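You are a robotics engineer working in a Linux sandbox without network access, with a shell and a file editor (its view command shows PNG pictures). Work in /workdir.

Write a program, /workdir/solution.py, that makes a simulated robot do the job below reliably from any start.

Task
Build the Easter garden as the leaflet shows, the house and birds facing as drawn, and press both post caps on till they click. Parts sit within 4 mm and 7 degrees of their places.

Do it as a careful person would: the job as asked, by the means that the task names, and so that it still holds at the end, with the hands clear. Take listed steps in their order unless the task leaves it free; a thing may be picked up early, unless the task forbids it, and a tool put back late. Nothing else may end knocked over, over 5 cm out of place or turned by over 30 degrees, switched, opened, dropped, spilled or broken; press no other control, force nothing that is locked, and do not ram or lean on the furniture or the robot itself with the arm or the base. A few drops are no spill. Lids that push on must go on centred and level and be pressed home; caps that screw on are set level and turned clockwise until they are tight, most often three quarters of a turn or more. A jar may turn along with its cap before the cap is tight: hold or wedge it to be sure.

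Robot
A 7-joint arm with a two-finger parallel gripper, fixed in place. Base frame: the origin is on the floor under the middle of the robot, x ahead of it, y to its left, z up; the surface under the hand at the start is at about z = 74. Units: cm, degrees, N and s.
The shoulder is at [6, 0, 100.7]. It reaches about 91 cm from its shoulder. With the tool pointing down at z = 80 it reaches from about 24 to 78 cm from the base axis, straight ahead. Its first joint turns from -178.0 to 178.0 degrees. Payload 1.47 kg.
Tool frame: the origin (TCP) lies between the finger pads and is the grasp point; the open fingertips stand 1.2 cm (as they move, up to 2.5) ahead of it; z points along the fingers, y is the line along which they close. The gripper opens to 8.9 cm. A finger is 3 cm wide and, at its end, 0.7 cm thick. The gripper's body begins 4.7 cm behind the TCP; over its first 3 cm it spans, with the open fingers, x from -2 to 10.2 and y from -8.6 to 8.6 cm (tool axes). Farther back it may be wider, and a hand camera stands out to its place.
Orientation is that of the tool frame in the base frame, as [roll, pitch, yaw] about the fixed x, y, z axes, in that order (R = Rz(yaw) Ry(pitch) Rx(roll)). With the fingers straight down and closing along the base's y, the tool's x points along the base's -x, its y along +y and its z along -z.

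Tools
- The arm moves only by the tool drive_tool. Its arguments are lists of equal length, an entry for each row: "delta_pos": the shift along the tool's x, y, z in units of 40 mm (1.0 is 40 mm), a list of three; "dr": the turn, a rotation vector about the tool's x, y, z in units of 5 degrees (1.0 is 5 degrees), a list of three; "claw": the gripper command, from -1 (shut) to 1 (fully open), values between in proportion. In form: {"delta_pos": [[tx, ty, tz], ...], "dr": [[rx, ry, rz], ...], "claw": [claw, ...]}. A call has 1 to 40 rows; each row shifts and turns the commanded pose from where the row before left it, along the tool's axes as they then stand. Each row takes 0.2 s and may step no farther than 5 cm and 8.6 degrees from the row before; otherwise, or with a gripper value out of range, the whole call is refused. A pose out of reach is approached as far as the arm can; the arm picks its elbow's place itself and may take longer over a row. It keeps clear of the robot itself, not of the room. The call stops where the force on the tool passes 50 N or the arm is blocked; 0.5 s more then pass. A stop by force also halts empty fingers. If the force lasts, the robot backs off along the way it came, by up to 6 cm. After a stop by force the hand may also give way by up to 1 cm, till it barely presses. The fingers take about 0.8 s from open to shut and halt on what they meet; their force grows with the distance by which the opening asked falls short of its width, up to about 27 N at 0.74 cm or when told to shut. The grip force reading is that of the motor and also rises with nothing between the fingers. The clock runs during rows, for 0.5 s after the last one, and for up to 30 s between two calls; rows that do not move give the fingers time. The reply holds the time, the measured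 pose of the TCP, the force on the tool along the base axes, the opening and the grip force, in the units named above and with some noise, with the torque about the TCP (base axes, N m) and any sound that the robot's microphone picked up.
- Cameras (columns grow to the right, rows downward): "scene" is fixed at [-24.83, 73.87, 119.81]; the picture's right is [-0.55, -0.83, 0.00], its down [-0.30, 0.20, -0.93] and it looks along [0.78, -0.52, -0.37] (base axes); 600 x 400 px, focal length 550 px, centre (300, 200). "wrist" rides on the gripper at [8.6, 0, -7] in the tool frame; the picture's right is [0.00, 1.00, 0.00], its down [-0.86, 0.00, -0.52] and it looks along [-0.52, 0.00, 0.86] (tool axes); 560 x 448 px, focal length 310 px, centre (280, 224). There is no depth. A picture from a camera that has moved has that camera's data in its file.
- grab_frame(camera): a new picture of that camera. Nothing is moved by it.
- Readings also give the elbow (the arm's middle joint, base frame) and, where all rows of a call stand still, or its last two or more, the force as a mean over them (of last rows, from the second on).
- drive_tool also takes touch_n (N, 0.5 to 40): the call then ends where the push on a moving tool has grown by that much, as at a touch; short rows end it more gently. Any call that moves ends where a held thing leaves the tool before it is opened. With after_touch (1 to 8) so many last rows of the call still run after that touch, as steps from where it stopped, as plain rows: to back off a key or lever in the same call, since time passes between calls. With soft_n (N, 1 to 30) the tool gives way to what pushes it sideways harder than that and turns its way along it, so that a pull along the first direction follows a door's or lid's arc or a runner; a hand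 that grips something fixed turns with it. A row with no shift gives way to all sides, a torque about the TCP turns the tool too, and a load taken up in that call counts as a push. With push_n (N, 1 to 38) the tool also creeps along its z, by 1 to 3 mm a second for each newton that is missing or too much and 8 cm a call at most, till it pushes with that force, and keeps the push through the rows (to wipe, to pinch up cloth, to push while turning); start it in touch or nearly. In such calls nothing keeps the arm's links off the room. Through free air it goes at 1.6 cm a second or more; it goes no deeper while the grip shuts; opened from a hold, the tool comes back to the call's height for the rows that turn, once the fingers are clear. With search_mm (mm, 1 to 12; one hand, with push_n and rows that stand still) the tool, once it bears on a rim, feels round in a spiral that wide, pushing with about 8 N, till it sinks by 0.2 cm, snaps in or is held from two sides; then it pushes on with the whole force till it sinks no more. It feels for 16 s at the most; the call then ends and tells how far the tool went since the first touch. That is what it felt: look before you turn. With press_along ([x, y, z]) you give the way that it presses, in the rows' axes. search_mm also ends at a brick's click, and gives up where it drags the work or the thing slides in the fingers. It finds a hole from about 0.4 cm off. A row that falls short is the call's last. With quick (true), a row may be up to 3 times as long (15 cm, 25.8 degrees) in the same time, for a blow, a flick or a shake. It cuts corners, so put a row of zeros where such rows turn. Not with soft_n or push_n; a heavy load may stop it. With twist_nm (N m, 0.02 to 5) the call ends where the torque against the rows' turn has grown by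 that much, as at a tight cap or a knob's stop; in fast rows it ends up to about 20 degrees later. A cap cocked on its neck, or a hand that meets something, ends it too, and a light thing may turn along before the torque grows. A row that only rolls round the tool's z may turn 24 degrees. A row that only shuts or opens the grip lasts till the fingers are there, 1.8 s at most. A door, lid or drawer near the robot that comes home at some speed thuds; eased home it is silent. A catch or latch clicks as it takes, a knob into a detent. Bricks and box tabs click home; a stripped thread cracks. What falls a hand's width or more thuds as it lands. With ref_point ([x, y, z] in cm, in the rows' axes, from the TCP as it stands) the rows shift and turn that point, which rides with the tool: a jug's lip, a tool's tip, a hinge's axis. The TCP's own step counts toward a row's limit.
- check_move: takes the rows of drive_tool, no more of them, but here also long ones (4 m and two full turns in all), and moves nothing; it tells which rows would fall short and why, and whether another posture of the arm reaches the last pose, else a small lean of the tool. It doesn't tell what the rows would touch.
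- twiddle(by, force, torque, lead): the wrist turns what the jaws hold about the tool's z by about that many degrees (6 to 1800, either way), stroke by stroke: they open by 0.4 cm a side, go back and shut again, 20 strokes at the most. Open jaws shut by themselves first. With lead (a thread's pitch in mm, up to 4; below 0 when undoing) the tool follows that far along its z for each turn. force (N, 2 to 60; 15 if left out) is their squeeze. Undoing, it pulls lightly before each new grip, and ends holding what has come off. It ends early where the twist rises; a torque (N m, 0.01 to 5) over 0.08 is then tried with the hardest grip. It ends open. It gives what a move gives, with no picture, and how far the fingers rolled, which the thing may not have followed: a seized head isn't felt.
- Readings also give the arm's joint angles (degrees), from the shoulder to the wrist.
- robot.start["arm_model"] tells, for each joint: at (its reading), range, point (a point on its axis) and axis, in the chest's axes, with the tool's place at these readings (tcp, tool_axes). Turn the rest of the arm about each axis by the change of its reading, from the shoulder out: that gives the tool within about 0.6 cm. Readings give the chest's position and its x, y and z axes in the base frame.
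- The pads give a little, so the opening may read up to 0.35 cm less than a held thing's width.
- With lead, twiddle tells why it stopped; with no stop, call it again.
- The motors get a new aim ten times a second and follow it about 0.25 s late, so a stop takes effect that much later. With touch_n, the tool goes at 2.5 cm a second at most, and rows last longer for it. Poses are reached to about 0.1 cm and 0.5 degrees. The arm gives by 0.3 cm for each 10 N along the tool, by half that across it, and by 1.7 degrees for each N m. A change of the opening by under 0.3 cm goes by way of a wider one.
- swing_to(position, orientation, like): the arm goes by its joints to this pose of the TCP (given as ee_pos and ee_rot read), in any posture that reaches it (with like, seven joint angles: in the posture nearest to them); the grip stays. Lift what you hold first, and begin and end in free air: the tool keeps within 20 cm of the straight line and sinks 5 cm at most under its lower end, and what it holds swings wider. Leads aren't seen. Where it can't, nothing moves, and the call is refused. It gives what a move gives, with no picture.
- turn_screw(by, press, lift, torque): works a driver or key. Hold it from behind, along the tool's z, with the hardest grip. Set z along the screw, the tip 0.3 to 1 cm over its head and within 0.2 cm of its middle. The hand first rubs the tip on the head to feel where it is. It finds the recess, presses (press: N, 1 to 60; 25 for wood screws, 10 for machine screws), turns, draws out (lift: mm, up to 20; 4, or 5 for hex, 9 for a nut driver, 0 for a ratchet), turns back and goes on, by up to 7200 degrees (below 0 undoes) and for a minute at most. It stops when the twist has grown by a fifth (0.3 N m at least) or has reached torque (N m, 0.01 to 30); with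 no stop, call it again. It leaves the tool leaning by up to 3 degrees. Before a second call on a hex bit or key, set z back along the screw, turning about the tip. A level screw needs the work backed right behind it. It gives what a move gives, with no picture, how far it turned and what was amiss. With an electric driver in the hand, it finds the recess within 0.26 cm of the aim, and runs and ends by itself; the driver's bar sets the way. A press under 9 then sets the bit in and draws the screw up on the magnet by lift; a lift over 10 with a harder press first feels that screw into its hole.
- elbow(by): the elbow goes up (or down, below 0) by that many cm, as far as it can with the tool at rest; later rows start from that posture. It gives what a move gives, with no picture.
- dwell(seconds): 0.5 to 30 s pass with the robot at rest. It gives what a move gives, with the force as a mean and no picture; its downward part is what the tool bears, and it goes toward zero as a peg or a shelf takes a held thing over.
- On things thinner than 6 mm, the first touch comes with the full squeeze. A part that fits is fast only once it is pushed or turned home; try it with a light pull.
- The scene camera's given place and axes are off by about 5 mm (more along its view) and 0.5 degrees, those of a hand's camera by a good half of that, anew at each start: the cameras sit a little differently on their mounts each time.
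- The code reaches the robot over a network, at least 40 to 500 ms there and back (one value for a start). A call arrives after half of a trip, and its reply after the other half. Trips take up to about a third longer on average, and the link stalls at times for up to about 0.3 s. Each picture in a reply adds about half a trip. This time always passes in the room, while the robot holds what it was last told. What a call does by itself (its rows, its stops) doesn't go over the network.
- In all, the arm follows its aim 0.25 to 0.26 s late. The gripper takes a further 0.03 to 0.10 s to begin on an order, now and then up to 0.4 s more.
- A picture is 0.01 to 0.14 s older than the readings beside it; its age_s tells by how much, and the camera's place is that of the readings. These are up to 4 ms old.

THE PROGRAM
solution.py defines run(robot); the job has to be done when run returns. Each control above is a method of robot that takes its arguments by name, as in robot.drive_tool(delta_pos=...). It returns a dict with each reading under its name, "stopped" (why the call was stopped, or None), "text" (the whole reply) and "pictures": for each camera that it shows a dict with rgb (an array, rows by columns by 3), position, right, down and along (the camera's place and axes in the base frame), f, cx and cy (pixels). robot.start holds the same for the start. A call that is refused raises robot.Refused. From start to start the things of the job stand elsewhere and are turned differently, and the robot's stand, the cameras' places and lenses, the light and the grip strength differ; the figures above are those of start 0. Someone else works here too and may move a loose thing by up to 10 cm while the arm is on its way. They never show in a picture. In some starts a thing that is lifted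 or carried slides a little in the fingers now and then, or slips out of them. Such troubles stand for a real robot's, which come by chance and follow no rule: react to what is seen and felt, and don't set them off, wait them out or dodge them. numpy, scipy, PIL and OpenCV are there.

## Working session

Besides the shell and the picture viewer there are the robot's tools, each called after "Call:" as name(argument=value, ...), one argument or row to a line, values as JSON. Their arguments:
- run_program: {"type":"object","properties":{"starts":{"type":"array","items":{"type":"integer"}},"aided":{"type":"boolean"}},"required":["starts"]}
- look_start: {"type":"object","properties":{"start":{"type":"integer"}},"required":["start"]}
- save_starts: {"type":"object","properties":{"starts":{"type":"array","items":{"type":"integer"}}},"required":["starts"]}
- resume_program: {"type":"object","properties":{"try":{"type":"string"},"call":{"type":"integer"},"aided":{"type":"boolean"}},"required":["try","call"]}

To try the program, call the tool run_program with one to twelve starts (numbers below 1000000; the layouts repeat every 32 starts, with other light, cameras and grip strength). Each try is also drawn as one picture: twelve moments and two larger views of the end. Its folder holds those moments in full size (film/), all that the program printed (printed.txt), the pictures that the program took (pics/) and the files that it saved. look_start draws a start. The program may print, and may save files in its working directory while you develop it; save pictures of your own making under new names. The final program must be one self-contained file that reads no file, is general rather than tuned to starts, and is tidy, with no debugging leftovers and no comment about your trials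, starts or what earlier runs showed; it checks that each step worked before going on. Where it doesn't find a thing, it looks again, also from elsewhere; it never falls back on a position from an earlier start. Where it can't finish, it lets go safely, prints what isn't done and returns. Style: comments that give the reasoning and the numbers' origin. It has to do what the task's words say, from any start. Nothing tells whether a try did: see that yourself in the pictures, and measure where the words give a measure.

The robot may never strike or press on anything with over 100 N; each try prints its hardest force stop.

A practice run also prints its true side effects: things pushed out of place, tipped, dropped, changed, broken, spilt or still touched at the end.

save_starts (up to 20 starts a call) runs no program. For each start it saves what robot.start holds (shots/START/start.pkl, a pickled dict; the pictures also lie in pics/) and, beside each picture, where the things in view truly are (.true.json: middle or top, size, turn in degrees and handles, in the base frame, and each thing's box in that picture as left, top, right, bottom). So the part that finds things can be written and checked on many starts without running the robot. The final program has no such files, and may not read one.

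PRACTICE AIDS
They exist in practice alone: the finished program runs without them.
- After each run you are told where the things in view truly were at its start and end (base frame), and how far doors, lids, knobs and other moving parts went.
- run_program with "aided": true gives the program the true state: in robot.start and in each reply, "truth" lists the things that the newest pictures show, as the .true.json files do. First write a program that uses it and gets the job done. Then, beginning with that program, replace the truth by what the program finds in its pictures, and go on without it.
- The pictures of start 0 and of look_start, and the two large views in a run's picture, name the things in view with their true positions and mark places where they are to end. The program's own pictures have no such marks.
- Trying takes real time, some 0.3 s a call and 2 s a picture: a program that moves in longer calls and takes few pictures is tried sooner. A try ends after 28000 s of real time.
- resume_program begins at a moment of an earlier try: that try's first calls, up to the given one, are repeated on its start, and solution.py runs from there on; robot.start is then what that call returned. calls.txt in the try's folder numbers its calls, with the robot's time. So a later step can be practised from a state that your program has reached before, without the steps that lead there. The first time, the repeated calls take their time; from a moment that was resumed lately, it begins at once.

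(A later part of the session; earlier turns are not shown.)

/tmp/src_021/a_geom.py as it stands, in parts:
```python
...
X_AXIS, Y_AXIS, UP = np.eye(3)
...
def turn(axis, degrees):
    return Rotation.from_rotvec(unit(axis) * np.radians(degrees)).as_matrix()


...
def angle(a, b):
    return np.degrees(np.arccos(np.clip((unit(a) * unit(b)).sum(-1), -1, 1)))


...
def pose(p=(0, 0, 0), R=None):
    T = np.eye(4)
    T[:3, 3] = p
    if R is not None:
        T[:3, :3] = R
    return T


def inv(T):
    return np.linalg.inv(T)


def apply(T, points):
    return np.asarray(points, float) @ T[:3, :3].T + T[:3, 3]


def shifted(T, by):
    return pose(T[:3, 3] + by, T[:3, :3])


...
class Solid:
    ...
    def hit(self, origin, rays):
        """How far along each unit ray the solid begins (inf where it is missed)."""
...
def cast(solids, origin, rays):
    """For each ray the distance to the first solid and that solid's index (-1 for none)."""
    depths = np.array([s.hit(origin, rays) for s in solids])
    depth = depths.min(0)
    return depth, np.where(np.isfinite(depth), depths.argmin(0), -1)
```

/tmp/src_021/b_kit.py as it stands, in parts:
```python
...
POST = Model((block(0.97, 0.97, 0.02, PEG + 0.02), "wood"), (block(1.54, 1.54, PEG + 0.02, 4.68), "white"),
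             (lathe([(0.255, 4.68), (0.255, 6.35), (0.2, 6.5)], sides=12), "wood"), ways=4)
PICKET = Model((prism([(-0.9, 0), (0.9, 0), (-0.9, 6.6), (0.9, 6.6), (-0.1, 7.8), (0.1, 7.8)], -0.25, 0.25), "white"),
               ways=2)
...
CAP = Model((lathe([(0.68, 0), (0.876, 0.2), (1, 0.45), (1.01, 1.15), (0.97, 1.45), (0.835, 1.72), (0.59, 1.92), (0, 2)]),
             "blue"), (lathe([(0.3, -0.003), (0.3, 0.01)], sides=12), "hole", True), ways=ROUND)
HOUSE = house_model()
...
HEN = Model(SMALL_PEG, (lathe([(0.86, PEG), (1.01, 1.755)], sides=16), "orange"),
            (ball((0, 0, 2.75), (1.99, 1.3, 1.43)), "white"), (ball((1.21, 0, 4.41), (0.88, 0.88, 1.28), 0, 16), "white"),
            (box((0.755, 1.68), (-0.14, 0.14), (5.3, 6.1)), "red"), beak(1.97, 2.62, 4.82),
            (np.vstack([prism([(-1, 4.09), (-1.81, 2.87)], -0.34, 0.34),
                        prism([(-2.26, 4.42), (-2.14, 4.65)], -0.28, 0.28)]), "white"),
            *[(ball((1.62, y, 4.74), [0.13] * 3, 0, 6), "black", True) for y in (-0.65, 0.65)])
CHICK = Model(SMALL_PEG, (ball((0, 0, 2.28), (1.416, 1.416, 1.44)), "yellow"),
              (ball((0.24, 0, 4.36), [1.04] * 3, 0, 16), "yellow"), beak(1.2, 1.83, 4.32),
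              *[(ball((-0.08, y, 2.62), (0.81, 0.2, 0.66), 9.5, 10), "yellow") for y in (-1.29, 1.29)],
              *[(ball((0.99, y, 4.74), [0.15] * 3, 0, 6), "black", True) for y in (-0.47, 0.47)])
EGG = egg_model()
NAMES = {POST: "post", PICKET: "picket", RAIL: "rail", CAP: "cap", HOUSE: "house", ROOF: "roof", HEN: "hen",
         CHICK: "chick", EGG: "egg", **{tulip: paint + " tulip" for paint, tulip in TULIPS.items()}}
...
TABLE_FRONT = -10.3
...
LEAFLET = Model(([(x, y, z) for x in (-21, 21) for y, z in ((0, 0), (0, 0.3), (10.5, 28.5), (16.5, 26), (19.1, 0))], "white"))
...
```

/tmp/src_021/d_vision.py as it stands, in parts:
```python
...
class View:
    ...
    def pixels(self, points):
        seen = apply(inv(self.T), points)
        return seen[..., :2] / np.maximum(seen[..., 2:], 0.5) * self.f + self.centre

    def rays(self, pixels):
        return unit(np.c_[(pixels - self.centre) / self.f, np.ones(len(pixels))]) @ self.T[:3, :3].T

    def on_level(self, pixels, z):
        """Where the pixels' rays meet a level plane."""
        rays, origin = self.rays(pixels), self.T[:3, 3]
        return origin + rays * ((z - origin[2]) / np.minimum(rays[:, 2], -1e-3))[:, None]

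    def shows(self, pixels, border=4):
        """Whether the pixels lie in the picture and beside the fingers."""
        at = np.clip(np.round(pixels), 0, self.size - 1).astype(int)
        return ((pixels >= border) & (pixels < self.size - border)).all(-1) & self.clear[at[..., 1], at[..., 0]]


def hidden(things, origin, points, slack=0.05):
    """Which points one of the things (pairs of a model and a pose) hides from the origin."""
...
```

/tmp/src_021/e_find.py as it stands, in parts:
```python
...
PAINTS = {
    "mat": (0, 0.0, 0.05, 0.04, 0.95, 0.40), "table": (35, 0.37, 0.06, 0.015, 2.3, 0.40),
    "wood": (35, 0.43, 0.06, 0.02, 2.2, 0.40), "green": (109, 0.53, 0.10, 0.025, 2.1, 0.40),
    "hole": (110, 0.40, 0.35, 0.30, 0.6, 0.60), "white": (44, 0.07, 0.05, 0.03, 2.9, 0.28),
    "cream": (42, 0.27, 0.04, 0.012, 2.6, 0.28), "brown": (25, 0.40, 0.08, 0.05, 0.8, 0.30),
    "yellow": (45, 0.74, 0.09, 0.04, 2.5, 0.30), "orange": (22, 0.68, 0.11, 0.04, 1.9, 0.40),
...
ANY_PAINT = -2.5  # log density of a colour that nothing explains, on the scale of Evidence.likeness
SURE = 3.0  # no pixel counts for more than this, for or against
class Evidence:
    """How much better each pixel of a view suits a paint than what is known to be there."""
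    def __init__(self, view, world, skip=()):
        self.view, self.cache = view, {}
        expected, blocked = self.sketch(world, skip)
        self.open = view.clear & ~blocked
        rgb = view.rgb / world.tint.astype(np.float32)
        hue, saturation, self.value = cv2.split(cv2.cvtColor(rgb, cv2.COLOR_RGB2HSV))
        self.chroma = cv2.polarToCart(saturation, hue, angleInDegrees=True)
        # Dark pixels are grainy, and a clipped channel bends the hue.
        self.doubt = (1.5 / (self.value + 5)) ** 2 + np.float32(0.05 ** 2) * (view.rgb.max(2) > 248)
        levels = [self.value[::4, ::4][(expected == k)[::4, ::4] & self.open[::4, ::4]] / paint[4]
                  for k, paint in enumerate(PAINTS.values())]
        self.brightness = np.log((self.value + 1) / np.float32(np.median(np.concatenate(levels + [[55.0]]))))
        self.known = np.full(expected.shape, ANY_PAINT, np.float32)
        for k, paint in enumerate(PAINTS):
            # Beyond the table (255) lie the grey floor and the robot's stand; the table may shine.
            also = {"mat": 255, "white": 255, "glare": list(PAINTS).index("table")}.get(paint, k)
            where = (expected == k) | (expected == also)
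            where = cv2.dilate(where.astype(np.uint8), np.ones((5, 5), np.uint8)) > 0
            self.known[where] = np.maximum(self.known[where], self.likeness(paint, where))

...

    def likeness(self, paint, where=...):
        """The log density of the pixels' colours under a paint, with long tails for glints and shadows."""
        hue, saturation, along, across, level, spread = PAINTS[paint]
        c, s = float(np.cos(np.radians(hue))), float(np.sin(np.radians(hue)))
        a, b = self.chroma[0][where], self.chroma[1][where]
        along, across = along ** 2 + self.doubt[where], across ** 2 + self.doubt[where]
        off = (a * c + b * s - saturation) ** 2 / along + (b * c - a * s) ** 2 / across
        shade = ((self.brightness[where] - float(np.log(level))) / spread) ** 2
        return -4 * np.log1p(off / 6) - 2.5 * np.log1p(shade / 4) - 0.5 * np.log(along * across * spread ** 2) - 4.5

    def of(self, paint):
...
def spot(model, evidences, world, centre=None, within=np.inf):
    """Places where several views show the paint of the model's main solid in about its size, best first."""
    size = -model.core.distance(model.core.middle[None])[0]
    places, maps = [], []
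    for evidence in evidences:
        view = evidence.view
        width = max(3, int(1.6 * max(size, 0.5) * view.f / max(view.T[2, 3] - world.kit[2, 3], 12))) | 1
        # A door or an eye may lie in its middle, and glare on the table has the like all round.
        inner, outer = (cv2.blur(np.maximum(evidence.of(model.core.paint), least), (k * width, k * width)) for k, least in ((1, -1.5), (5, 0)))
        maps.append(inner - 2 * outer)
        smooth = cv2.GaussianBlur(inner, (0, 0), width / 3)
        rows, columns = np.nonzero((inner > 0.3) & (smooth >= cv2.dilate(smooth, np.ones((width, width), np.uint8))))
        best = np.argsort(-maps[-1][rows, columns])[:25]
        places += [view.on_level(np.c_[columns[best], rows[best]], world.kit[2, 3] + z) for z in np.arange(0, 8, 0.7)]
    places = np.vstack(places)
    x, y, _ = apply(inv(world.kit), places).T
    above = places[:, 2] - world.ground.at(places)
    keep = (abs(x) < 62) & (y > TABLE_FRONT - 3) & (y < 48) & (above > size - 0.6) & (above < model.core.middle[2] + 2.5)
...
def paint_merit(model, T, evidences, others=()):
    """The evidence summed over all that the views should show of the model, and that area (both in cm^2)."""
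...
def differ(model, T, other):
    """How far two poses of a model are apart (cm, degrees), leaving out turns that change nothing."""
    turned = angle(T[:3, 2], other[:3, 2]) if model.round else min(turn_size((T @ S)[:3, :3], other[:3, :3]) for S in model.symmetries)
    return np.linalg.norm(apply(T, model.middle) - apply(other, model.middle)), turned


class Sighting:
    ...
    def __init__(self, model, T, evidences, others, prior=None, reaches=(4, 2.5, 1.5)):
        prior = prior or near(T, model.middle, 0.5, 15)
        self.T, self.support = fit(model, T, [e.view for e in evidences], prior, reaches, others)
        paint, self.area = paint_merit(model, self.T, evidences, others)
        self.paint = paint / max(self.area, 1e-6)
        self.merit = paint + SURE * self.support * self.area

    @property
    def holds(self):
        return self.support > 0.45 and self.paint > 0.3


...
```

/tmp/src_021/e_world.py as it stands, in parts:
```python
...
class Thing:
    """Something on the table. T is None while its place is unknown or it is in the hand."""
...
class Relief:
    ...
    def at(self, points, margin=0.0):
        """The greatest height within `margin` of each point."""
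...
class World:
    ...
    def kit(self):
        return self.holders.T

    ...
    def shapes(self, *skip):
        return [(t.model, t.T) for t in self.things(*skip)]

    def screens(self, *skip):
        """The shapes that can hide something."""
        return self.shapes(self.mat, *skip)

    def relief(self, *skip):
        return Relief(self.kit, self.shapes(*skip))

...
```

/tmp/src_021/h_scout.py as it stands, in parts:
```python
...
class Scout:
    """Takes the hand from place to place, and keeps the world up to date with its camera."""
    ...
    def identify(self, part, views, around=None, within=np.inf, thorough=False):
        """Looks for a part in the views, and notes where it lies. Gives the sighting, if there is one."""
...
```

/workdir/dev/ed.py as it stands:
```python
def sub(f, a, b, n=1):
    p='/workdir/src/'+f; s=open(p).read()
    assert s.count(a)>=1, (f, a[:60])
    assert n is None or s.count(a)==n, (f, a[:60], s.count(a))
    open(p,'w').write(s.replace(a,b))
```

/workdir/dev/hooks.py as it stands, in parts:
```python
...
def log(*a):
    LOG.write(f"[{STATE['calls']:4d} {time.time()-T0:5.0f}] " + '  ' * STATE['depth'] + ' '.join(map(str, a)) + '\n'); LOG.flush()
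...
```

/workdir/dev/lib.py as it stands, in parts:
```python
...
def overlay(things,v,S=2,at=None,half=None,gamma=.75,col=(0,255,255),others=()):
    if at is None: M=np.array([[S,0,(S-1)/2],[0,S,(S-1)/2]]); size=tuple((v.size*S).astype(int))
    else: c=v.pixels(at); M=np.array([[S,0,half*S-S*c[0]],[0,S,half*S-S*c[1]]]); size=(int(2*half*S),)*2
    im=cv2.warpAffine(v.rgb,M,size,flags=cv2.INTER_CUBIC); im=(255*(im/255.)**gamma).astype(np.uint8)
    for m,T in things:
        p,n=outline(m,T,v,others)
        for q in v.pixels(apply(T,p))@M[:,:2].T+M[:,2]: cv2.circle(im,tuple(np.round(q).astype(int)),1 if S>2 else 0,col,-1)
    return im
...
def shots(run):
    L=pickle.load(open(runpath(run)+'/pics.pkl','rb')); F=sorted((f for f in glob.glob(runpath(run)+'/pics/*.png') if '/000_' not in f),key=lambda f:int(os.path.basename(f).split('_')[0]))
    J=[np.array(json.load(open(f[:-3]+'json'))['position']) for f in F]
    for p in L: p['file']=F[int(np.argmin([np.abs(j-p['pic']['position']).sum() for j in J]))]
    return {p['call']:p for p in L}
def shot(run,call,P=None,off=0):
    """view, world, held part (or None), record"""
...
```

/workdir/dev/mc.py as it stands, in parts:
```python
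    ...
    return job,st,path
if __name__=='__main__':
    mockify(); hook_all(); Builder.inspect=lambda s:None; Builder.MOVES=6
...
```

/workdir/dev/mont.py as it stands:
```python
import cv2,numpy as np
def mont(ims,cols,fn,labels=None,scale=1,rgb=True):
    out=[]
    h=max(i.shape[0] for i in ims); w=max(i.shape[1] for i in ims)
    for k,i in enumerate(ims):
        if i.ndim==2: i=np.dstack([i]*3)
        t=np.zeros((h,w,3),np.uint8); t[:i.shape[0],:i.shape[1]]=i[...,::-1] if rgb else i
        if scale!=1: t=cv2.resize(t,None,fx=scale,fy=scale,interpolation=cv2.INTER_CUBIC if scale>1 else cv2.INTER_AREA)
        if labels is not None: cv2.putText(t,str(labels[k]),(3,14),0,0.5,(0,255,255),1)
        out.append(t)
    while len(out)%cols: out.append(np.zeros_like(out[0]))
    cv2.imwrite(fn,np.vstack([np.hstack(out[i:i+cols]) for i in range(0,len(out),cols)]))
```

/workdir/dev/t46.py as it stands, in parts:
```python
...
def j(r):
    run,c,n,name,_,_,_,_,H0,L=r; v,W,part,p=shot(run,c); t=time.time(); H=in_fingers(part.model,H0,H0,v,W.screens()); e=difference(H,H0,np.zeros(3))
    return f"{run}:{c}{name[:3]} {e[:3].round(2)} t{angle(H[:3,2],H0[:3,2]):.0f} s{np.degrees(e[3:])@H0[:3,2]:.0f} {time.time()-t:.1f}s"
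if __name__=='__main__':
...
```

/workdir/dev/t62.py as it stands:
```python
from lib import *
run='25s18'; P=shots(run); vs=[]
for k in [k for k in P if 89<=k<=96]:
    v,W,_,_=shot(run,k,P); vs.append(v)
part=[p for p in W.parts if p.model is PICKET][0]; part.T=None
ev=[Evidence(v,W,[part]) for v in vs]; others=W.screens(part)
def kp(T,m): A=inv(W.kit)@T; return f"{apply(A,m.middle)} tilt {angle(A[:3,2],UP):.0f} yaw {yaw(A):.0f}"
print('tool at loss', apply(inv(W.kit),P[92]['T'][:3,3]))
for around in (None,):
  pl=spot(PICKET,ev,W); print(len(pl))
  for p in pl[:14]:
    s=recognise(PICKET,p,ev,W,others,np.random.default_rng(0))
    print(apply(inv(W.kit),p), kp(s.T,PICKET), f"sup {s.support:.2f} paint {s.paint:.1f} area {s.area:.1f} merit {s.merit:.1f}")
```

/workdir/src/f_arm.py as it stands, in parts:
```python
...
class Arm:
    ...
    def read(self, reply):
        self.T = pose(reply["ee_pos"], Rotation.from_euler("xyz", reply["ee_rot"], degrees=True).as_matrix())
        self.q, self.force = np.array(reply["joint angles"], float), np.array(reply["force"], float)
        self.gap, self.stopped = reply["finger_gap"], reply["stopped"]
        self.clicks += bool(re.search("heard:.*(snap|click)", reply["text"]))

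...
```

```bash
cd /workdir/dev && cat > bench.py <<'E'
# bench.py TAG PARTOF2 : phantom (false) and removed-part (true) searches on recorded views
from lib import *
RUNS='25s17 25s18 25s19 25s20 25s21 25s22 21s8 21s10 21s11 21s12 21s15 21s16 20s3 20s5 20s13 20s14 19s1 19s2 18s0 18s4 17s6 17s9 16s7'.split()
def scout(W):
    s=Scout.__new__(Scout); s.world=W; s.rng=np.random.default_rng(0); return s
def kp(W,T,m): A=inv(W.kit)@T; return f"{apply(A,m.middle).round(1)} tilt {angle(A[:3,2],UP):.0f}"
def txt(W,s,m): return 'none' if s is None else f"{kp(W,s.T,m)} sup {s.support:.2f} paint {s.paint:.2f} area {s.area:.1f} merit {s.merit:.0f}"
def survey(run):
    P=shots(run); ks=sorted(P); first=[k for k in ks if P[k]['snap'] and all(t[2] is not None for t in P[k]['snap']['things'])][0]
    v,W,_,p=shot(run,first,P); vs=[]
    for k in [k for k in ks if k<min(first,26) and P[k]['cam']=='wrist']:
        P[k]['mount']=p['mount']; vs.append(shot(run,k,P)[0])
    return W,vs
if __name__=='__main__':
  half=int(sys.argv[1]); mode=sys.argv[2]
  for run in RUNS[half::2]:
    W,vs=survey(run); S=scout(W)
    if 'F' in mode:
      for m in (PICKET,POST,HOUSE,HEN,EGG,CAP,CHICK):
        for name,views in (('all',vs[-7:]),('three',vs[1:4])):
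            if name=='three' and m not in (PICKET,POST): continue
            ph=Thing('x',m); t=time.time(); s=S.identify(ph,views); print('F',run,NAMES[m],name,txt(W,s,m),f'{time.time()-t:.1f}s',flush=True)
    if 'T' in mode:
      for part in [W.parts[k] for k in (0,2,7)]+W.parts[9:]:
        T0,c=part.T,part.carrier; part.T=None; t=time.time(); s=S.identify(part,vs)
        print('T',run,part.name.replace(' ','_'),'OK' if s and differ(part.model,s.T,T0)[0]<1.2 else 'MISS',txt(W,s,part.model),f'{time.time()-t:.1f}s',flush=True); part.T=T0
E
(OMP_NUM_THREADS=1 timeout 560 python3 -W ignore bench.py 0 F > /tmp/b0.txt 2>&1 & OMP_NUM_THREADS=1 timeout 560 python3 -W ignore bench.py 1 F > /tmp/b1.txt 2>&1; wait); cat /tmp/b0.txt /tmp/b1.txt > /tmp/F_old.txt; wc -l /tmp/F_old.txt; grep -v none /tmp/F_old.txt
```

```text
207 /tmp/F_old.txt
F 25s17 picket all [-3.7  0.6  1.8] tilt 82 sup 0.78 paint 0.40 area 26.3 merit 73 1.5s
F 25s17 picket three [15.7 -8.7 -0.2] tilt 90 sup 0.95 paint 2.05 area 13.4 merit 66 0.5s
F 25s17 post three [15.2 -7.9  0.4] tilt 101 sup 0.53 paint 1.23 area 11.5 merit 32 1.3s
F 25s17 egg all [17.7 -5.3  2.3] tilt 0 sup 0.95 paint 0.61 area 21.1 merit 73 1.2s
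F 25s19 picket three [12.5 -5.8  5.9] tilt 121 sup 0.57 paint 0.74 area 5.0 merit 12 2.0s
F 25s19 egg all [40.5 17.6  1.5] tilt 13 sup 0.79 paint 1.45 area 27.0 merit 103 1.0s
F 25s21 picket three [5.4 0.1 0.8] tilt 99 sup 0.76 paint 1.01 area 8.5 merit 28 0.8s
F 25s21 egg all [40.3 -2.8  1.6] tilt 0 sup 0.95 paint 1.38 area 17.2 merit 73 0.8s
F 21s8 picket all [5.7 0.5 1.7] tilt 87 sup 0.65 paint 0.45 area 21.6 merit 52 2.6s
F 21s8 picket three [21.1 -7.1  0.9] tilt 110 sup 0.72 paint 2.54 area 17.7 merit 83 1.0s
F 21s8 post three [26.2 -4.2  2.4] tilt 56 sup 0.58 paint 1.22 area 14.5 merit 43 1.4s
F 21s8 egg all [10.8 -6.7  2.2] tilt 0 sup 0.80 paint 0.42 area 27.0 merit 76 0.8s
F 21s11 picket all [6.1 0.5 2. ] tilt 88 sup 0.83 paint 0.39 area 23.5 merit 68 1.1s
F 21s11 picket three [14.5 -5.7  1.3] tilt 106 sup 0.65 paint 1.24 area 14.5 merit 46 1.1s
F 21s11 post three [22.3 -4.1  1.3] tilt 106 sup 0.55 paint 1.86 area 11.8 merit 41 0.9s
F 21s11 egg all [37.3 35.9  0.7] tilt 86 sup 0.96 paint 0.39 area 29.9 merit 98 0.9s
F 21s15 picket all [31.5 16.9  3.3] tilt 54 sup 0.71 paint 0.98 area 10.6 merit 33 1.0s
F 20s3 picket three [-4.5  0.1  1.7] tilt 78 sup 0.67 paint 0.39 area 16.9 merit 41 2.3s
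F 20s3 egg all [39.9  6.6  1.5] tilt 0 sup 0.86 paint 1.25 area 22.9 merit 88 0.8s
F 20s13 picket three [-1.5 -0.   1.3] tilt 84 sup 0.77 paint 0.79 area 15.4 merit 48 0.6s
F 20s13 egg all [35.7 25.8  2.6] tilt 16 sup 0.88 paint 0.60 area 19.9 merit 65 1.0s
F 19s1 picket three [27.6 -8.2  0.1] tilt 85 sup 0.94 paint 1.96 area 9.5 merit 46 0.5s
F 19s1 post three [25.8 -7.2  0.9] tilt 117 sup 0.80 paint 1.13 area 9.2 merit 32 0.5s
F 19s1 egg all [34.6 -0.7  2.3] tilt 0 sup 0.98 paint 1.11 area 30.1 merit 122 2.0s
F 18s0 picket three [24.2 -6.9  0.9] tilt 74 sup 0.94 paint 1.78 area 6.9 merit 32 0.6s
F 18s0 post three [16.7 -5.8  1.1] tilt 69 sup 0.66 paint 1.44 area 10.4 merit 36 1.6s
F 18s0 egg all [28.4  8.2  2.3] tilt 0 sup 0.99 paint 1.75 area 43.8 merit 207 1.3s
F 17s6 picket all [2.9 0.6 1.9] tilt 83 sup 0.74 paint 0.40 area 26.6 merit 70 2.0s
F 17s6 picket three [18.  -7.9  0.3] tilt 88 sup 0.98 paint 2.67 area 12.4 merit 69 0.6s
F 17s6 post three [13.5 -3.7  3. ] tilt 55 sup 0.62 paint 1.74 area 11.0 merit 40 2.0s
F 17s6 egg all [20.  -4.9  2.2] tilt 0 sup 0.91 paint 1.16 area 18.1 merit 70 0.8s
F 16s7 picket three [-1.8  0.3  1. ] tilt 85 sup 0.84 paint 0.94 area 10.8 merit 37 0.6s
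F 16s7 egg all [14.8 -6.2  2.2] tilt 0 sup 0.86 paint 0.70 area 16.5 merit 54 0.6s
F 25s18 picket three [-40.7  12.9   0.1] tilt 93 sup 0.61 paint 1.52 area 15.3 merit 51 0.7s
F 25s18 hen all [-24.9   6.3   0.8] tilt 44 sup 0.59 paint 0.80 area 24.6 merit 63 4.1s
F 25s20 picket three [2.2 0.6 1.9] tilt 91 sup 0.76 paint 0.41 area 17.2 merit 46 1.7s
F 25s20 egg all [22.1  0.4  2.2] tilt 0 sup 0.76 paint 0.40 area 33.4 merit 90 1.1s
F 25s22 picket all [-21.4 -10.1  -1.3] tilt 91 sup 0.47 paint 1.56 area 39.0 merit 115 2.4s
F 25s22 picket three [-50.4   2.    1.8] tilt 61 sup 0.56 paint 1.03 area 15.9 merit 43 1.3s
F 25s22 egg all [18.7  9.8  2.3] tilt 0 sup 0.96 paint 1.33 area 28.3 merit 119 1.3s
F 21s10 picket three [ 5.1 -0.1  1.5] tilt 92 sup 0.84 paint 0.32 area 19.5 merit 55 1.0s
F 21s10 egg all [25.5 31.9  1.2] tilt 11 sup 0.84 paint 0.50 area 4.9 merit 15 0.8s
F 21s12 picket all [6.2 0.5 1.7] tilt 80 sup 0.65 paint 0.41 area 21.0 merit 50 3.1s
F 21s12 picket three [-1.5 -0.   1.2] tilt 91 sup 0.79 paint 0.90 area 13.2 merit 43 0.7s
F 21s12 post three [21.4 -4.6  2.3] tilt 66 sup 0.53 paint 1.34 area 13.6 merit 40 2.1s
F 21s12 egg all [30.  -2.2  2.2] tilt 7 sup 0.87 paint 1.45 area 23.5 merit 95 0.8s
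F 21s16 egg all [40.2  8.3  1.6] tilt 0 sup 0.98 paint 1.26 area 39.2 merit 165 1.2s
F 20s5 picket three [-4.3 -0.2  1.3] tilt 90 sup 0.78 paint 0.48 area 22.8 merit 64 0.6s
F 20s14 picket three [ 4.8 -0.1  1.4] tilt 88 sup 0.63 paint 0.32 area 38.8 merit 86 1.7s
F 20s14 post three [22.3 -7.5  0.5] tilt 104 sup 0.47 paint 0.54 area 11.8 merit 23 2.3s
F 20s14 egg all [45.5 27.2  1.6] tilt 0 sup 0.91 paint 1.04 area 21.3 merit 80 1.5s
F 19s2 post three [14.9 -4.2  2.7] tilt 136 sup 0.47 paint 1.70 area 10.7 merit 33 1.5s
F 19s2 egg all [33.9 16.5  2.3] tilt 0 sup 0.97 paint 1.88 area 35.3 merit 169 1.3s
F 18s4 picket three [-1.4  0.3  1.6] tilt 81 sup 0.77 paint 0.30 area 13.1 merit 34 0.6s
F 18s4 post three [21.8 -4.2  1.6] tilt 74 sup 0.51 paint 1.11 area 13.3 merit 35 0.6s
F 18s4 egg all [20.1  8.2  2.3] tilt 0 sup 0.98 paint 1.18 area 40.8 merit 168 1.6s
F 17s9 picket three [-54.6  -0.2   2.5] tilt 56 sup 0.53 paint 0.64 area 17.3 merit 38 1.4s
F 17s9 egg all [37.5 22.6  2.2] tilt 0 sup 0.96 paint 0.91 area 30.7 merit 117 0.9s
```

```bash
cd /workdir/dev && cat > t64.py <<'E'
from bench import *
ims=[];lab=[]
for run,m,name in eval(sys.argv[1]):
    W,vs=survey(run); S=scout(W); views=vs[-7:] if name=='all' else vs[1:4]
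    s=S.identify(Thing('x',m),views)
    if not s: continue
    c=apply(s.T,m.middle); v=min([v for v in views if v.shows(v.pixels(c),-10)],key=lambda v:-paint_merit(m,s.T,[Evidence(v,W)],W.screens())[0])
    ims.append(overlay([(m,s.T)],v,2,c,80)); lab.append(run+' '+NAMES[m])
    e=Evidence(v,W); v2=copy.copy(v); v2.rgb=np.dstack([np.uint8((e.of('white')+3)/6*255)]*3); ims.append(overlay([],v2,2,c,80,gamma=1)); lab.append('')
mont(ims,4,'../v/a.png',lab)
E
OMP_NUM_THREADS=1 python3 -W ignore t64.py "[('25s17',PICKET,'three'),('21s8',PICKET,'three'),('21s11',POST,'three'),('25s22',PICKET,'all'),('25s18',PICKET,'three'),('25s18',HEN,'all'),('21s15',PICKET,'all'),('25s22',PICKET,'three')]"
```

```text
(no output)
```

View /workdir/v/a.png

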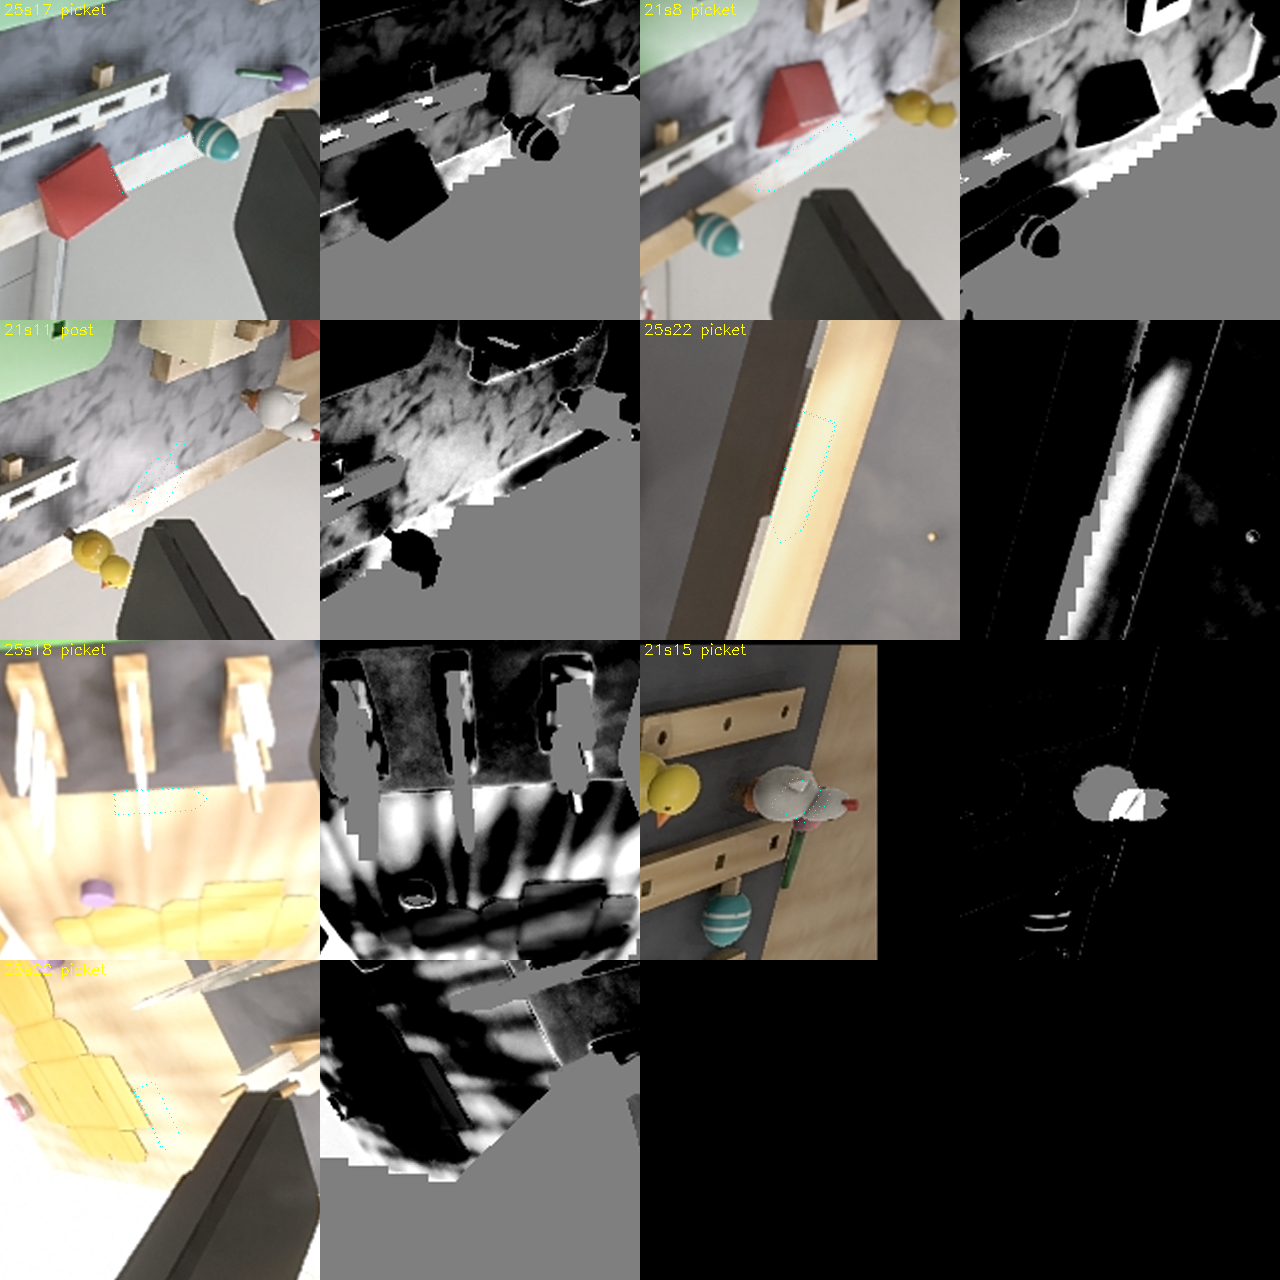

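```bash
cd /workdir/dev && cp -r ../src /tmp/src_025 && (OMP_NUM_THREADS=1 timeout 570 python3 -W ignore bench.py 0 T > /tmp/b0.txt 2>&1 & OMP_NUM_THREADS=1 timeout 570 python3 -W ignore bench.py 1 T > /tmp/b1.txt 2>&1; wait); cat /tmp/b0.txt /tmp/b1.txt > /tmp/T_old.txt; wc -l /tmp/T_old.txt; grep MISS /tmp/T_old.txt; cat ed.py
```

```text
322 /tmp/T_old.txt
T 25s17 picket MISS [-62.   38.9   1.6] tilt 81 sup 0.78 paint 1.78 area 18.2 merit 75 0.7s
T 25s21 picket MISS [-4.  -0.1  0.9] tilt 87 sup 1.00 paint 0.34 area 38.1 merit 127 2.2s
T 21s8 picket MISS [-4.9  0.2  0.8] tilt 90 sup 0.78 paint 0.42 area 40.7 merit 113 1.8s
T 21s11 picket MISS [-62.8  38.8   1.4] tilt 91 sup 0.87 paint 2.33 area 18.6 merit 92 0.8s
T 21s11 picket MISS [-59.6  35.6   2.3] tilt 87 sup 0.78 paint 2.24 area 22.3 merit 103 0.7s
T 20s13 picket MISS [-58.4  43.5   2.7] tilt 99 sup 0.79 paint 1.76 area 22.2 merit 92 0.8s
T 20s13 picket MISS [-58.3  43.8   2.8] tilt 84 sup 0.75 paint 1.66 area 23.2 merit 91 0.8s
T 18s0 picket MISS [-57.9  -1.5   1.8] tilt 53 sup 0.52 paint 0.84 area 12.5 merit 30 2.3s
T 18s0 picket MISS [-59.1  -1.7   1.9] tilt 59 sup 0.49 paint 0.85 area 11.2 merit 26 2.3s
T 16s7 picket MISS [-64.1  41.2   0.8] tilt 88 sup 0.80 paint 2.52 area 22.7 merit 111 0.8s
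T 16s7 picket MISS [-62.8  40.9   1.3] tilt 84 sup 0.83 paint 2.43 area 22.4 merit 110 0.8s
T 25s18 post MISS none 3.2s
T 25s18 picket MISS [4.6 0.  1.7] tilt 89 sup 0.61 paint 0.33 area 79.1 merit 170 3.5s
T 25s18 picket MISS [-1.9 -0.1  1.1] tilt 90 sup 0.58 paint 0.35 area 41.9 merit 88 3.7s
T 25s22 picket MISS [-23.6 -10.   -1. ] tilt 87 sup 0.47 paint 1.39 area 74.4 merit 209 2.0s
T 21s10 picket MISS [-1.5  0.3  0.9] tilt 90 sup 0.77 paint 0.37 area 28.7 merit 77 0.9s
T 21s12 picket MISS [ 5.9 -0.2  1. ] tilt 85 sup 0.89 paint 0.49 area 49.1 merit 154 2.0s
def sub(f, a, b, n=1):
    p='/workdir/src/'+f; s=open(p).read()
    assert s.count(a)>=1, (f, a[:60])
    assert n is None or s.count(a)==n, (f, a[:60], s.count(a))
    open(p,'w').write(s.replace(a,b))
```

```bash
cd /workdir/dev && sed -i "s#^_src=os.path.join.*#_src=os.environ.get('SRC') or os.path.join(os.path.dirname(os.path.abspath(__file__)),'..','src')#" lib.py && cat > /tmp/e1.py <<'E'
from ed import sub
s=open('/workdir/src/e_find.py').read()
a=s.index('        levels = [self.value[::4, ::4]'); b=s.index('    def likeness(self')
new='''        levels = [self.value[::4, ::4][(where & self.open)[::4, ::4]] / PAINTS[paint][4] for paint, where in expected.items()]
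        self.brightness = np.log((self.value + 1) / np.float32(np.median(np.concatenate(levels + [[55.0]]))))
        # Beyond the table lie the grey floor and the robot's stand. Bare wood shines, up to a clipped white.
        beyond = ~np.any(list(expected.values()), axis=0)
        also = {"mat": beyond, "white": beyond | expected["wood"] & clipped, "glare": expected["table"] | expected["wood"]}
        self.known = np.full(self.value.shape, ANY_PAINT, np.float32)
        for paint, where in expected.items():
            where = cv2.dilate(np.uint8(where | also.get(paint, False)), np.ones((5, 5), np.uint8)) > 0
            self.known[where] = np.maximum(self.known[where], self.likeness(paint, where))

    def sketch(self, world, skip):
        """For each paint the pixels that may show it, and where the leaflet fills the picture."""
        view = self.view
        drawn = {paint: np.zeros(view.clear.shape, np.uint8) for paint in PAINTS}
        for model, T in world.shapes(world.mat, world.leaflet, *skip):
            for solid in model.solids:
                points = apply(T, solid.points)
                if apply(inv(view.T), points)[:, 2].min() > 1:
                    cv2.fillConvexPoly(drawn[solid.paint], cv2.convexHull(np.int32(view.pixels(points).round())), 1)
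        expected = {paint: where > 0 for paint, where in drawn.items()}
        rows, columns = np.mgrid[1.5:view.size[1]:4, 1.5:view.size[0]:4]
        pixels = np.c_[columns.ravel(), rows.ravel()]
        x, y, _ = apply(inv(world.kit), view.on_level(pixels, world.kit[2, 3])).T
        mat, leaflet = (abs(x) < 39) & (y > -7) & (y < 26), np.zeros(len(pixels), bool)
        if world.leaflet.T is not None:
            leaflet = hidden([(LEAFLET, world.leaflet.T)], view.T[:3, 3], view.T[:3, 3] + 300 * view.rays(pixels))
        mat, table, leaflet = (np.kron(a.reshape(rows.shape), np.ones((4, 4), bool)) for a in (mat, ~mat & (y > TABLE_FRONT), leaflet))
        bare = ~np.any(list(expected.values()), axis=0)
        expected.update(mat=mat & bare, table=table & bare)
        return expected, cv2.dilate(np.uint8(leaflet), np.ones((9, 9), np.uint8)) > 0

'''
open('/workdir/src/e_find.py','w').write(s[:a]+new+s[b:])
sub('e_find.py','''        self.doubt = (1.5 / (self.value + 5)) ** 2 + np.float32(0.05 ** 2) * (view.rgb.max(2) > 248)
''','''        clipped = view.rgb.max(2) > 248
        self.doubt = (1.5 / (self.value + 5)) ** 2 + np.float32(0.05 ** 2) * clipped
''')
sub('e_find.py','''        mat, table, leaflet = (np.kron(a.reshape(rows.shape), np.ones((4, 4), bool)) for a in (mat, ~mat & (y > TABLE_FRONT), leaflet))
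''','''        mat, table, leaflet = (cv2.resize(np.uint8(a).reshape(rows.shape), view.size, interpolation=cv2.INTER_NEAREST) > 0
                               for a in (mat, ~mat & (y > TABLE_FRONT), leaflet))
''')
sub('e_find.py','''        width = max(3, int(1.6 * max(size, 0.5) * view.f / max(view.T[2, 3] - world.kit[2, 3], 12))) | 1
        # A door or an eye may lie in its middle, and glare on the table has the like all round.
        inner, outer = (cv2.blur(np.maximum(evidence.of(model.core.paint), least), (k * width, k * width)) for k, least in ((1, -1.5), (5, 0)))
''','''        scale = view.f / max(view.T[2, 3] - world.kit[2, 3], 12)
        width, around = (max(3, int(cm * scale)) | 1 for cm in (1.6 * max(size, 0.5), max(8 * size, 3 * model.radius)))
        # A door or an eye may lie in its middle, and glare on the table has the like all round.
        inner = cv2.blur(np.maximum(evidence.of(model.core.paint), -1.5), (width, width))
        outer = cv2.blur(np.maximum(evidence.of(model.core.paint), 0), (around, around))
''')
E
PYTHONPATH=. python3 /tmp/e1.py && OMP_NUM_THREADS=1 python3 -W ignore t62.py
cat > bench2.py <<'E'
# synthetic dropped white parts pasted into recorded views
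from bench import *
def paste(v,W,m,T,rng):
    white=np.zeros(v.clear.shape,np.uint8)
    e=Evidence(v,W); k=np.exp(np.median(np.log(e.value+1)-e.brightness))*2.9*np.exp(rng.normal(0,.1))
    c=v.pixels(apply(T,m.corners)); lo=np.maximum(c.min(0)-4,0).astype(int); hi=np.minimum(c.max(0)+5,v.size).astype(int)
    v=copy.copy(v)
    if (hi<=lo).any(): return v
    yy,xx=np.mgrid[lo[1]*2:hi[1]*2,lo[0]*2:hi[0]*2]/2-.25; rays=v.rays(np.c_[xx.ravel(),yy.ravel()]); eye=v.T[:3,3]
    d,s=cast(m.bulk,apply(inv(T),eye),rays@T[:3,:3]); hit=s>=0; hit[hit]=~hidden(W.screens(),eye,eye+rays[hit]*d[hit,None])
    col=np.zeros((len(s),3)); 
    for j,so in enumerate(m.bulk):
        h=hit&(s==j)
        if h.any():
            pts=apply(inv(T),eye+rays[h]*d[h,None]); n=so.planes[(pts@so.planes[:,:3].T+so.planes[:,3]).argmax(1),:3]@T[:3,:3].T
            col[h]=np.outer(.72+.28*n[:,2],(1,.975,.93) if so.paint=='white' else (.8,.65,.45))*k*W.tint
    sz=tuple(hi-lo); a=cv2.GaussianBlur(cv2.resize(np.float32(hit).reshape(xx.shape),sz,interpolation=cv2.INTER_AREA),(0,0),.6)[...,None]
    col=cv2.GaussianBlur(cv2.resize(np.float32(np.minimum(col,255)).reshape(*xx.shape,3),sz,interpolation=cv2.INTER_AREA),(0,0),.6)
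    cl=v.clear[lo[1]:hi[1],lo[0]:hi[0],None]; a=a*cl; col=col*cl
    v.rgb=v.rgb.copy(); r=v.rgb[lo[1]:hi[1],lo[0]:hi[0]]; r[:]=np.clip(r*(1-a)+col+a*rng.normal(0,1.5,col.shape),0,255); return v
if __name__=='__main__':
  for run in RUNS[int(sys.argv[1])::2]:
    W,vs=survey(run); S=scout(W); rng=np.random.default_rng(sum(map(ord,run))); rel=W.relief()
    for m,name in ((PICKET,'near'),)*4+((POST,'near'),)*2+((PICKET,'all'),POST and (POST,'all')):
        while True:
            R=turn(UP,rng.uniform(0,360))@turn(X_AXIS,90); xy=rng.uniform((-19,3),(17,25)) if name=='near' else rng.uniform((-36,-6),(36,25))
            T=W.kit@pose(np.r_[xy,0]-R@m.middle,R); h=rel.at(apply(T,m.skin),.2)
            if np.ptp(h)<.1: break
        T=shifted(T,(h.max()-apply(T,m.points)[:,2].min())*UP); c=apply(T,m.middle)
        views=[paste(v,W,m,T,rng) for v in (vs[1:4] if name=='near' else vs[-7:])]
        n=sum(v.shows(v.pixels(c)) for v in views); t=time.time()
        s=S.identify(Thing('x',m),views,*((c+np.r_[rng.normal(0,4,2),0],20) if name=='near' else ()))
        print('S',run,NAMES[m],name,n,'OK' if s and differ(m,s.T,T)[0]<1 else 'NONE' if s is None else 'WRONG',kp(W,T,m),'|',txt(W,s,m),f'{time.time()-t:.1f}s',flush=True)
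E
cat > both.sh <<'E'
#!/bin/bash
# both.sh OUT script args
o=$1; s=$2; shift 2; export OMP_NUM_THREADS=1
timeout 560 python3 -W ignore $s 0 "$@" > /tmp/b0.txt 2>&1 & timeout 560 python3 -W ignore $s 1 "$@" > /tmp/b1.txt 2>&1; wait; cat /tmp/b0.txt /tmp/b1.txt > $o
E
chmod +x both.sh; SRC=/tmp/src_025 ./both.sh /tmp/S_old.txt bench2.py; awk '{print $3,$4,$6}' /tmp/S_old.txt | sort | uniq -c
```

```text
tool at loss [-15.38   18.343  23.935]
152
[-10.629  17.847   2.097] [-9.054 19.074  2.343] tilt 90 yaw -46 sup 0.72 paint 2.6 area 38.4 merit 181.0
[-8.101 20.16   2.096] [-9.053 19.061  2.298] tilt 90 yaw 134 sup 0.74 paint 2.5 area 38.3 merit 182.0
[-9.193 18.758  2.796] [-9.056 19.072  2.341] tilt 90 yaw -46 sup 0.73 paint 2.6 area 38.3 merit 182.1
[-41.916  19.74   -0.001] [-43.673  20.11   -0.106] tilt 84 yaw -94 sup 0.19 paint 1.6 area 32.4 merit 71.9
[-56.091  -3.116   0.005] [-54.611  -3.865   0.905] tilt 100 yaw -86 sup 0.38 paint 2.4 area 22.5 merit 79.0
[-54.523  -2.528   0.704] [-54.162  -2.368   0.888] tilt 75 yaw -110 sup 0.31 paint 2.6 area 20.2 merit 71.0
[-52.956  -1.94    1.404] [-53.507  -3.534   1.278] tilt 103 yaw -91 sup 0.36 paint 2.4 area 22.2 merit 77.3
[-7.37  20.141  3.496] [-9.053 19.06   2.282] tilt 90 yaw 134 sup 0.77 paint 2.6 area 38.1 merit 185.3
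[-51.388  -1.352   2.104] [-53.978  -3.718   1.146] tilt 98 yaw -14 sup 0.32 paint 2.4 area 21.4 merit 72.1
[-49.821  -0.764   2.804] [-52.328  -1.825   1.432] tilt 63 yaw 66 sup 0.40 paint 2.4 area 21.5 merit 76.8
[-48.253  -0.176   3.503] [-51.967  -2.199   1.211] tilt 125 yaw -74 sup 0.50 paint 2.3 area 21.9 merit 82.8
[-46.686   0.412   4.203] [-51.263  -1.306   1.969] tilt 53 yaw -101 sup 0.52 paint 2.3 area 21.2 merit 81.5
[-45.118   1.      4.903] [-48.419  -0.673   2.86 ] tilt 48 yaw -111 sup 0.54 paint 2.3 area 18.6 merit 73.5
[10.676 -8.252  0.001] [ 9.926 -8.794  0.263] tilt 86 yaw 90 sup 0.64 paint 2.6 area 20.8 merit 95.0
      3 picket all NONE
     15 picket all OK
      5 picket all WRONG
      2 picket near NONE
     74 picket near OK
     16 picket near WRONG
     23 post all OK
     46 post near OK
```

```bash
cd /workdir/dev && ./both.sh /tmp/S_new.txt bench2.py; awk '{print $3,$4,$6}' /tmp/S_new.txt | sort | uniq -c; grep -v OK /tmp/S_new.txt; ./both.sh /tmp/F_new.txt bench.py F; grep -v none /tmp/F_new.txt
```

```text
      1 picket all NONE
     22 picket all OK
     86 picket near OK
      6 picket near WRONG
     23 post all OK
     46 post near OK
S 19s1 picket near 3 WRONG [16.1 16.4  0.3] tilt 90 | [16.1 15.4  0.3] tilt 90 sup 0.81 paint 2.51 area 40.0 merit 198 0.5s
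S 18s0 picket near 3 WRONG [4.5 3.5 0.3] tilt 90 | [3.4 3.7 0.2] tilt 90 sup 0.75 paint 2.45 area 49.7 merit 233 1.1s
S 25s18 picket near 1 WRONG [-18.6   4.1   0.2] tilt 90 | [-14.4  -7.7   0.5] tilt 89 sup 0.58 paint 1.85 area 42.3 merit 152 2.4s
S 25s20 picket near 2 WRONG [16.2  4.8  0.3] tilt 90 | [15.5  4.1  0.3] tilt 90 sup 0.76 paint 2.34 area 44.6 merit 206 0.8s
S 25s22 picket all 1 NONE [-36.   17.7   0.3] tilt 90 | none 2.6s
S 18s4 picket near 3 WRONG [-6.2 17.4  2.2] tilt 90 | [-6.6 16.4  2.2] tilt 90 sup 0.76 paint 2.44 area 40.3 merit 191 0.9s
S 18s4 picket near 3 WRONG [ 4.6 15.1  2.2] tilt 90 | [ 5.4 15.7  2.2] tilt 90 sup 0.77 paint 2.46 area 35.5 merit 169 0.9s
F 25s17 picket three [16.  -8.3  0.1] tilt 87 sup 0.95 paint 1.95 area 13.6 merit 65 0.6s
F 25s17 post three [-65.3  39.5   0.7] tilt 92 sup 0.76 paint 1.48 area 16.0 merit 60 1.2s
F 25s19 picket three [11.1 -4.5  6.6] tilt 114 sup 0.54 paint 2.09 area 2.8 merit 10 1.1s
F 25s21 picket three [27.5 -3.9  1.1] tilt 89 sup 0.76 paint 1.05 area 6.9 merit 23 0.5s
F 21s8 picket three [19.8 -5.8  1.8] tilt 113 sup 0.75 paint 2.51 area 17.7 merit 85 0.4s
F 21s8 post three [27.  -5.5  1.6] tilt 64 sup 0.46 paint 1.32 area 15.0 merit 41 1.0s
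F 21s11 picket three [21.5 -5.5  0.7] tilt 84 sup 0.63 paint 2.31 area 17.2 merit 73 0.9s
F 21s11 post three [-63.6  39.2   1. ] tilt 97 sup 0.65 paint 2.25 area 14.9 merit 63 1.0s
F 20s13 picket three [-61.1  34.3   4.9] tilt 144 sup 0.91 paint 2.54 area 23.0 merit 121 0.4s
F 19s1 picket three [28.5 -8.1  0.2] tilt 92 sup 0.90 paint 1.66 area 11.0 merit 48 0.4s
F 19s1 post three [27.9 -7.9  0.4] tilt 72 sup 0.74 paint 1.08 area 10.7 merit 35 0.6s
F 18s0 picket three [17.3 -5.3  0.7] tilt 98 sup 0.70 paint 1.78 area 15.4 merit 60 0.7s
F 18s0 post three [16.4 -5.2  1.4] tilt 74 sup 0.66 paint 1.29 area 11.0 merit 36 1.0s
F 17s6 picket three [17.  -7.7  0.4] tilt 97 sup 1.00 paint 2.66 area 12.1 merit 69 0.5s
F 17s6 post three [14.7 -4.8  2.1] tilt 64 sup 0.59 paint 1.75 area 11.2 merit 39 1.4s
F 16s7 picket three [-60.6  40.5   1.8] tilt 85 sup 0.73 paint 2.42 area 23.7 merit 109 0.4s
F 25s18 picket all [10.7 -8.5 -0.4] tilt 90 sup 0.48 paint 1.06 area 57.7 merit 144 4.4s
F 25s18 picket three [-2.7 -7.6  0.6] tilt 90 sup 0.64 paint 2.27 area 36.7 merit 154 2.1s
F 25s22 picket three [-55.6   1.8   1.6] tilt 101 sup 0.47 paint 1.10 area 19.7 merit 49 1.0s
F 21s12 picket three [21.2 -6.8  1.1] tilt 112 sup 0.74 paint 2.59 area 18.3 merit 88 0.5s
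F 21s12 post three [-67.5  -5.4   1.2] tilt 87 sup 0.47 paint 1.45 area 13.7 merit 39 1.7s
F 21s12 house all [ 32.4 -12.7   2.3] tilt 53 sup 0.45 paint 0.66 area 64.3 merit 130 1.1s
F 20s5 picket three [61.9 -5.2  2. ] tilt 76 sup 0.61 paint 1.01 area 19.6 merit 56 0.7s
F 20s14 picket three [22.9 -3.9  1.5] tilt 81 sup 0.69 paint 1.06 area 18.3 merit 57 1.3s
F 20s14 post three [19.  -4.6  2.2] tilt 57 sup 0.56 paint 0.57 area 10.8 merit 24 2.1s
F 19s2 picket three [16.8 -7.1  0.9] tilt 78 sup 0.83 paint 2.71 area 16.0 merit 83 0.5s
F 18s4 picket three [21.8 -6.4  1. ] tilt 109 sup 0.71 paint 2.49 area 16.5 merit 76 0.5s
F 18s4 post three [22.  -4.5  1.8] tilt 114 sup 0.60 paint 1.27 area 12.9 merit 40 0.6s
F 17s9 picket three [-61.6  -2.4   0.5] tilt 81 sup 0.48 paint 0.94 area 18.4 merit 44 1.3s
```

```bash
cd /workdir/dev && cat > /tmp/e2.py <<'E'
from ed import sub
sub('e_find.py','''        paint, self.area = paint_merit(model, self.T, evidences, others)
        self.paint = paint / max(self.area, 1e-6)
        self.merit = paint + SURE * self.support * self.area

    @property
    def holds(self):
        return self.support > 0.45 and self.paint > 0.3
''','''        paints, areas = np.array([paint_merit(model, self.T, [evidence], others) for evidence in evidences]).T
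        self.area = areas.sum()
        self.paint = paints.sum() / max(self.area, 1e-6)
        self.merit = paints.sum() + SURE * self.support * self.area
        self.holds = self.support > 0.45 and self.paint > 0.3
        if model in (POST, PICKET):  # a sheen on the table may pass for a plain white part, but hardly from two sides
            self.holds &= self.support > 0.65 and np.sum((paints > areas) & (areas > 2)) >= 2
''')
E
PYTHONPATH=. python3 /tmp/e2.py; sed -i "s/(c+np.r_\[rng.normal(0,4,2),0\],20) if name=='near' else ()))/(c+np.r_[rng.normal(0,4,2),0],20) if name=='near' else ()),thorough=True)/; s/differ(m,s.T,T)\[0\]<1 else/differ(m,s.T,T)[0]<.4 and differ(m,s.T,T)[1]<30 else/" bench2.py;  ./both.sh /tmp/S_new.txt bench2.py; awk '{print $3,$4,$6}' /tmp/S_new.txt | sort | uniq -c; grep -v OK /tmp/S_new.txt; ./both.sh /tmp/F_new.txt bench.py F; grep -v none /tmp/F_new.txt
```

```text
      2 picket all NONE
     21 picket all OK
      4 picket near NONE
     83 picket near OK
      5 picket near WRONG
      3 post all NONE
     20 post all OK
      1 post near NONE
     45 post near OK
S 25s19 picket all 1 NONE [-33.7  -4.8   0.3] tilt 90 | none 1.4s
S 25s19 post all 1 NONE [-33.1  -1.1   0.8] tilt 90 | none 1.0s
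S 21s11 picket near 3 NONE [-6.  15.4  2.2] tilt 90 | none 1.8s
S 20s13 post all 1 NONE [-31.6   8.    0.8] tilt 90 | none 1.0s
S 19s1 picket near 3 WRONG [16.1 16.4  0.3] tilt 90 | [16.2 15.4  0.2] tilt 90 sup 0.81 paint 2.52 area 40.1 merit 199 1.2s
S 18s0 picket near 3 WRONG [4.5 3.5 0.3] tilt 90 | [3.4 3.7 0.2] tilt 90 sup 0.75 paint 2.45 area 49.7 merit 234 1.5s
S 25s18 picket near 1 NONE [-18.6   4.1   0.2] tilt 90 | none 1.5s
S 25s20 picket near 2 WRONG [16.2  4.8  0.3] tilt 90 | [15.5  4.   0.3] tilt 90 sup 0.81 paint 2.31 area 44.9 merit 212 1.3s
S 25s22 picket all 1 NONE [-36.   17.7   0.3] tilt 90 | none 2.2s
S 21s10 post all 1 NONE [-33.3   0.5   0.8] tilt 90 | none 0.6s
S 20s14 picket near 1 NONE [16.9  3.3  0.2] tilt 90 | none 1.3s
S 19s2 post near 2 NONE [16.  14.   0.8] tilt 90 | none 1.2s
S 18s4 picket near 3 WRONG [-6.2 17.4  2.2] tilt 90 | [-6.6 16.4  2.2] tilt 90 sup 0.75 paint 2.43 area 40.3 merit 189 1.4s
S 18s4 picket near 3 WRONG [ 4.6 15.1  2.2] tilt 90 | [ 5.4 15.7  2.2] tilt 90 sup 0.77 paint 2.45 area 35.5 merit 169 1.7s
S 17s9 picket near 2 NONE [-13.4  23.8   0.2] tilt 90 | none 2.3s
F 25s18 picket three [-2.3 -7.6  0.6] tilt 90 sup 0.67 paint 2.30 area 33.8 merit 146 1.9s
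F 21s12 house all [ 32.4 -12.5   3.1] tilt 55 sup 0.46 paint 0.63 area 61.7 merit 124 1.1s
```

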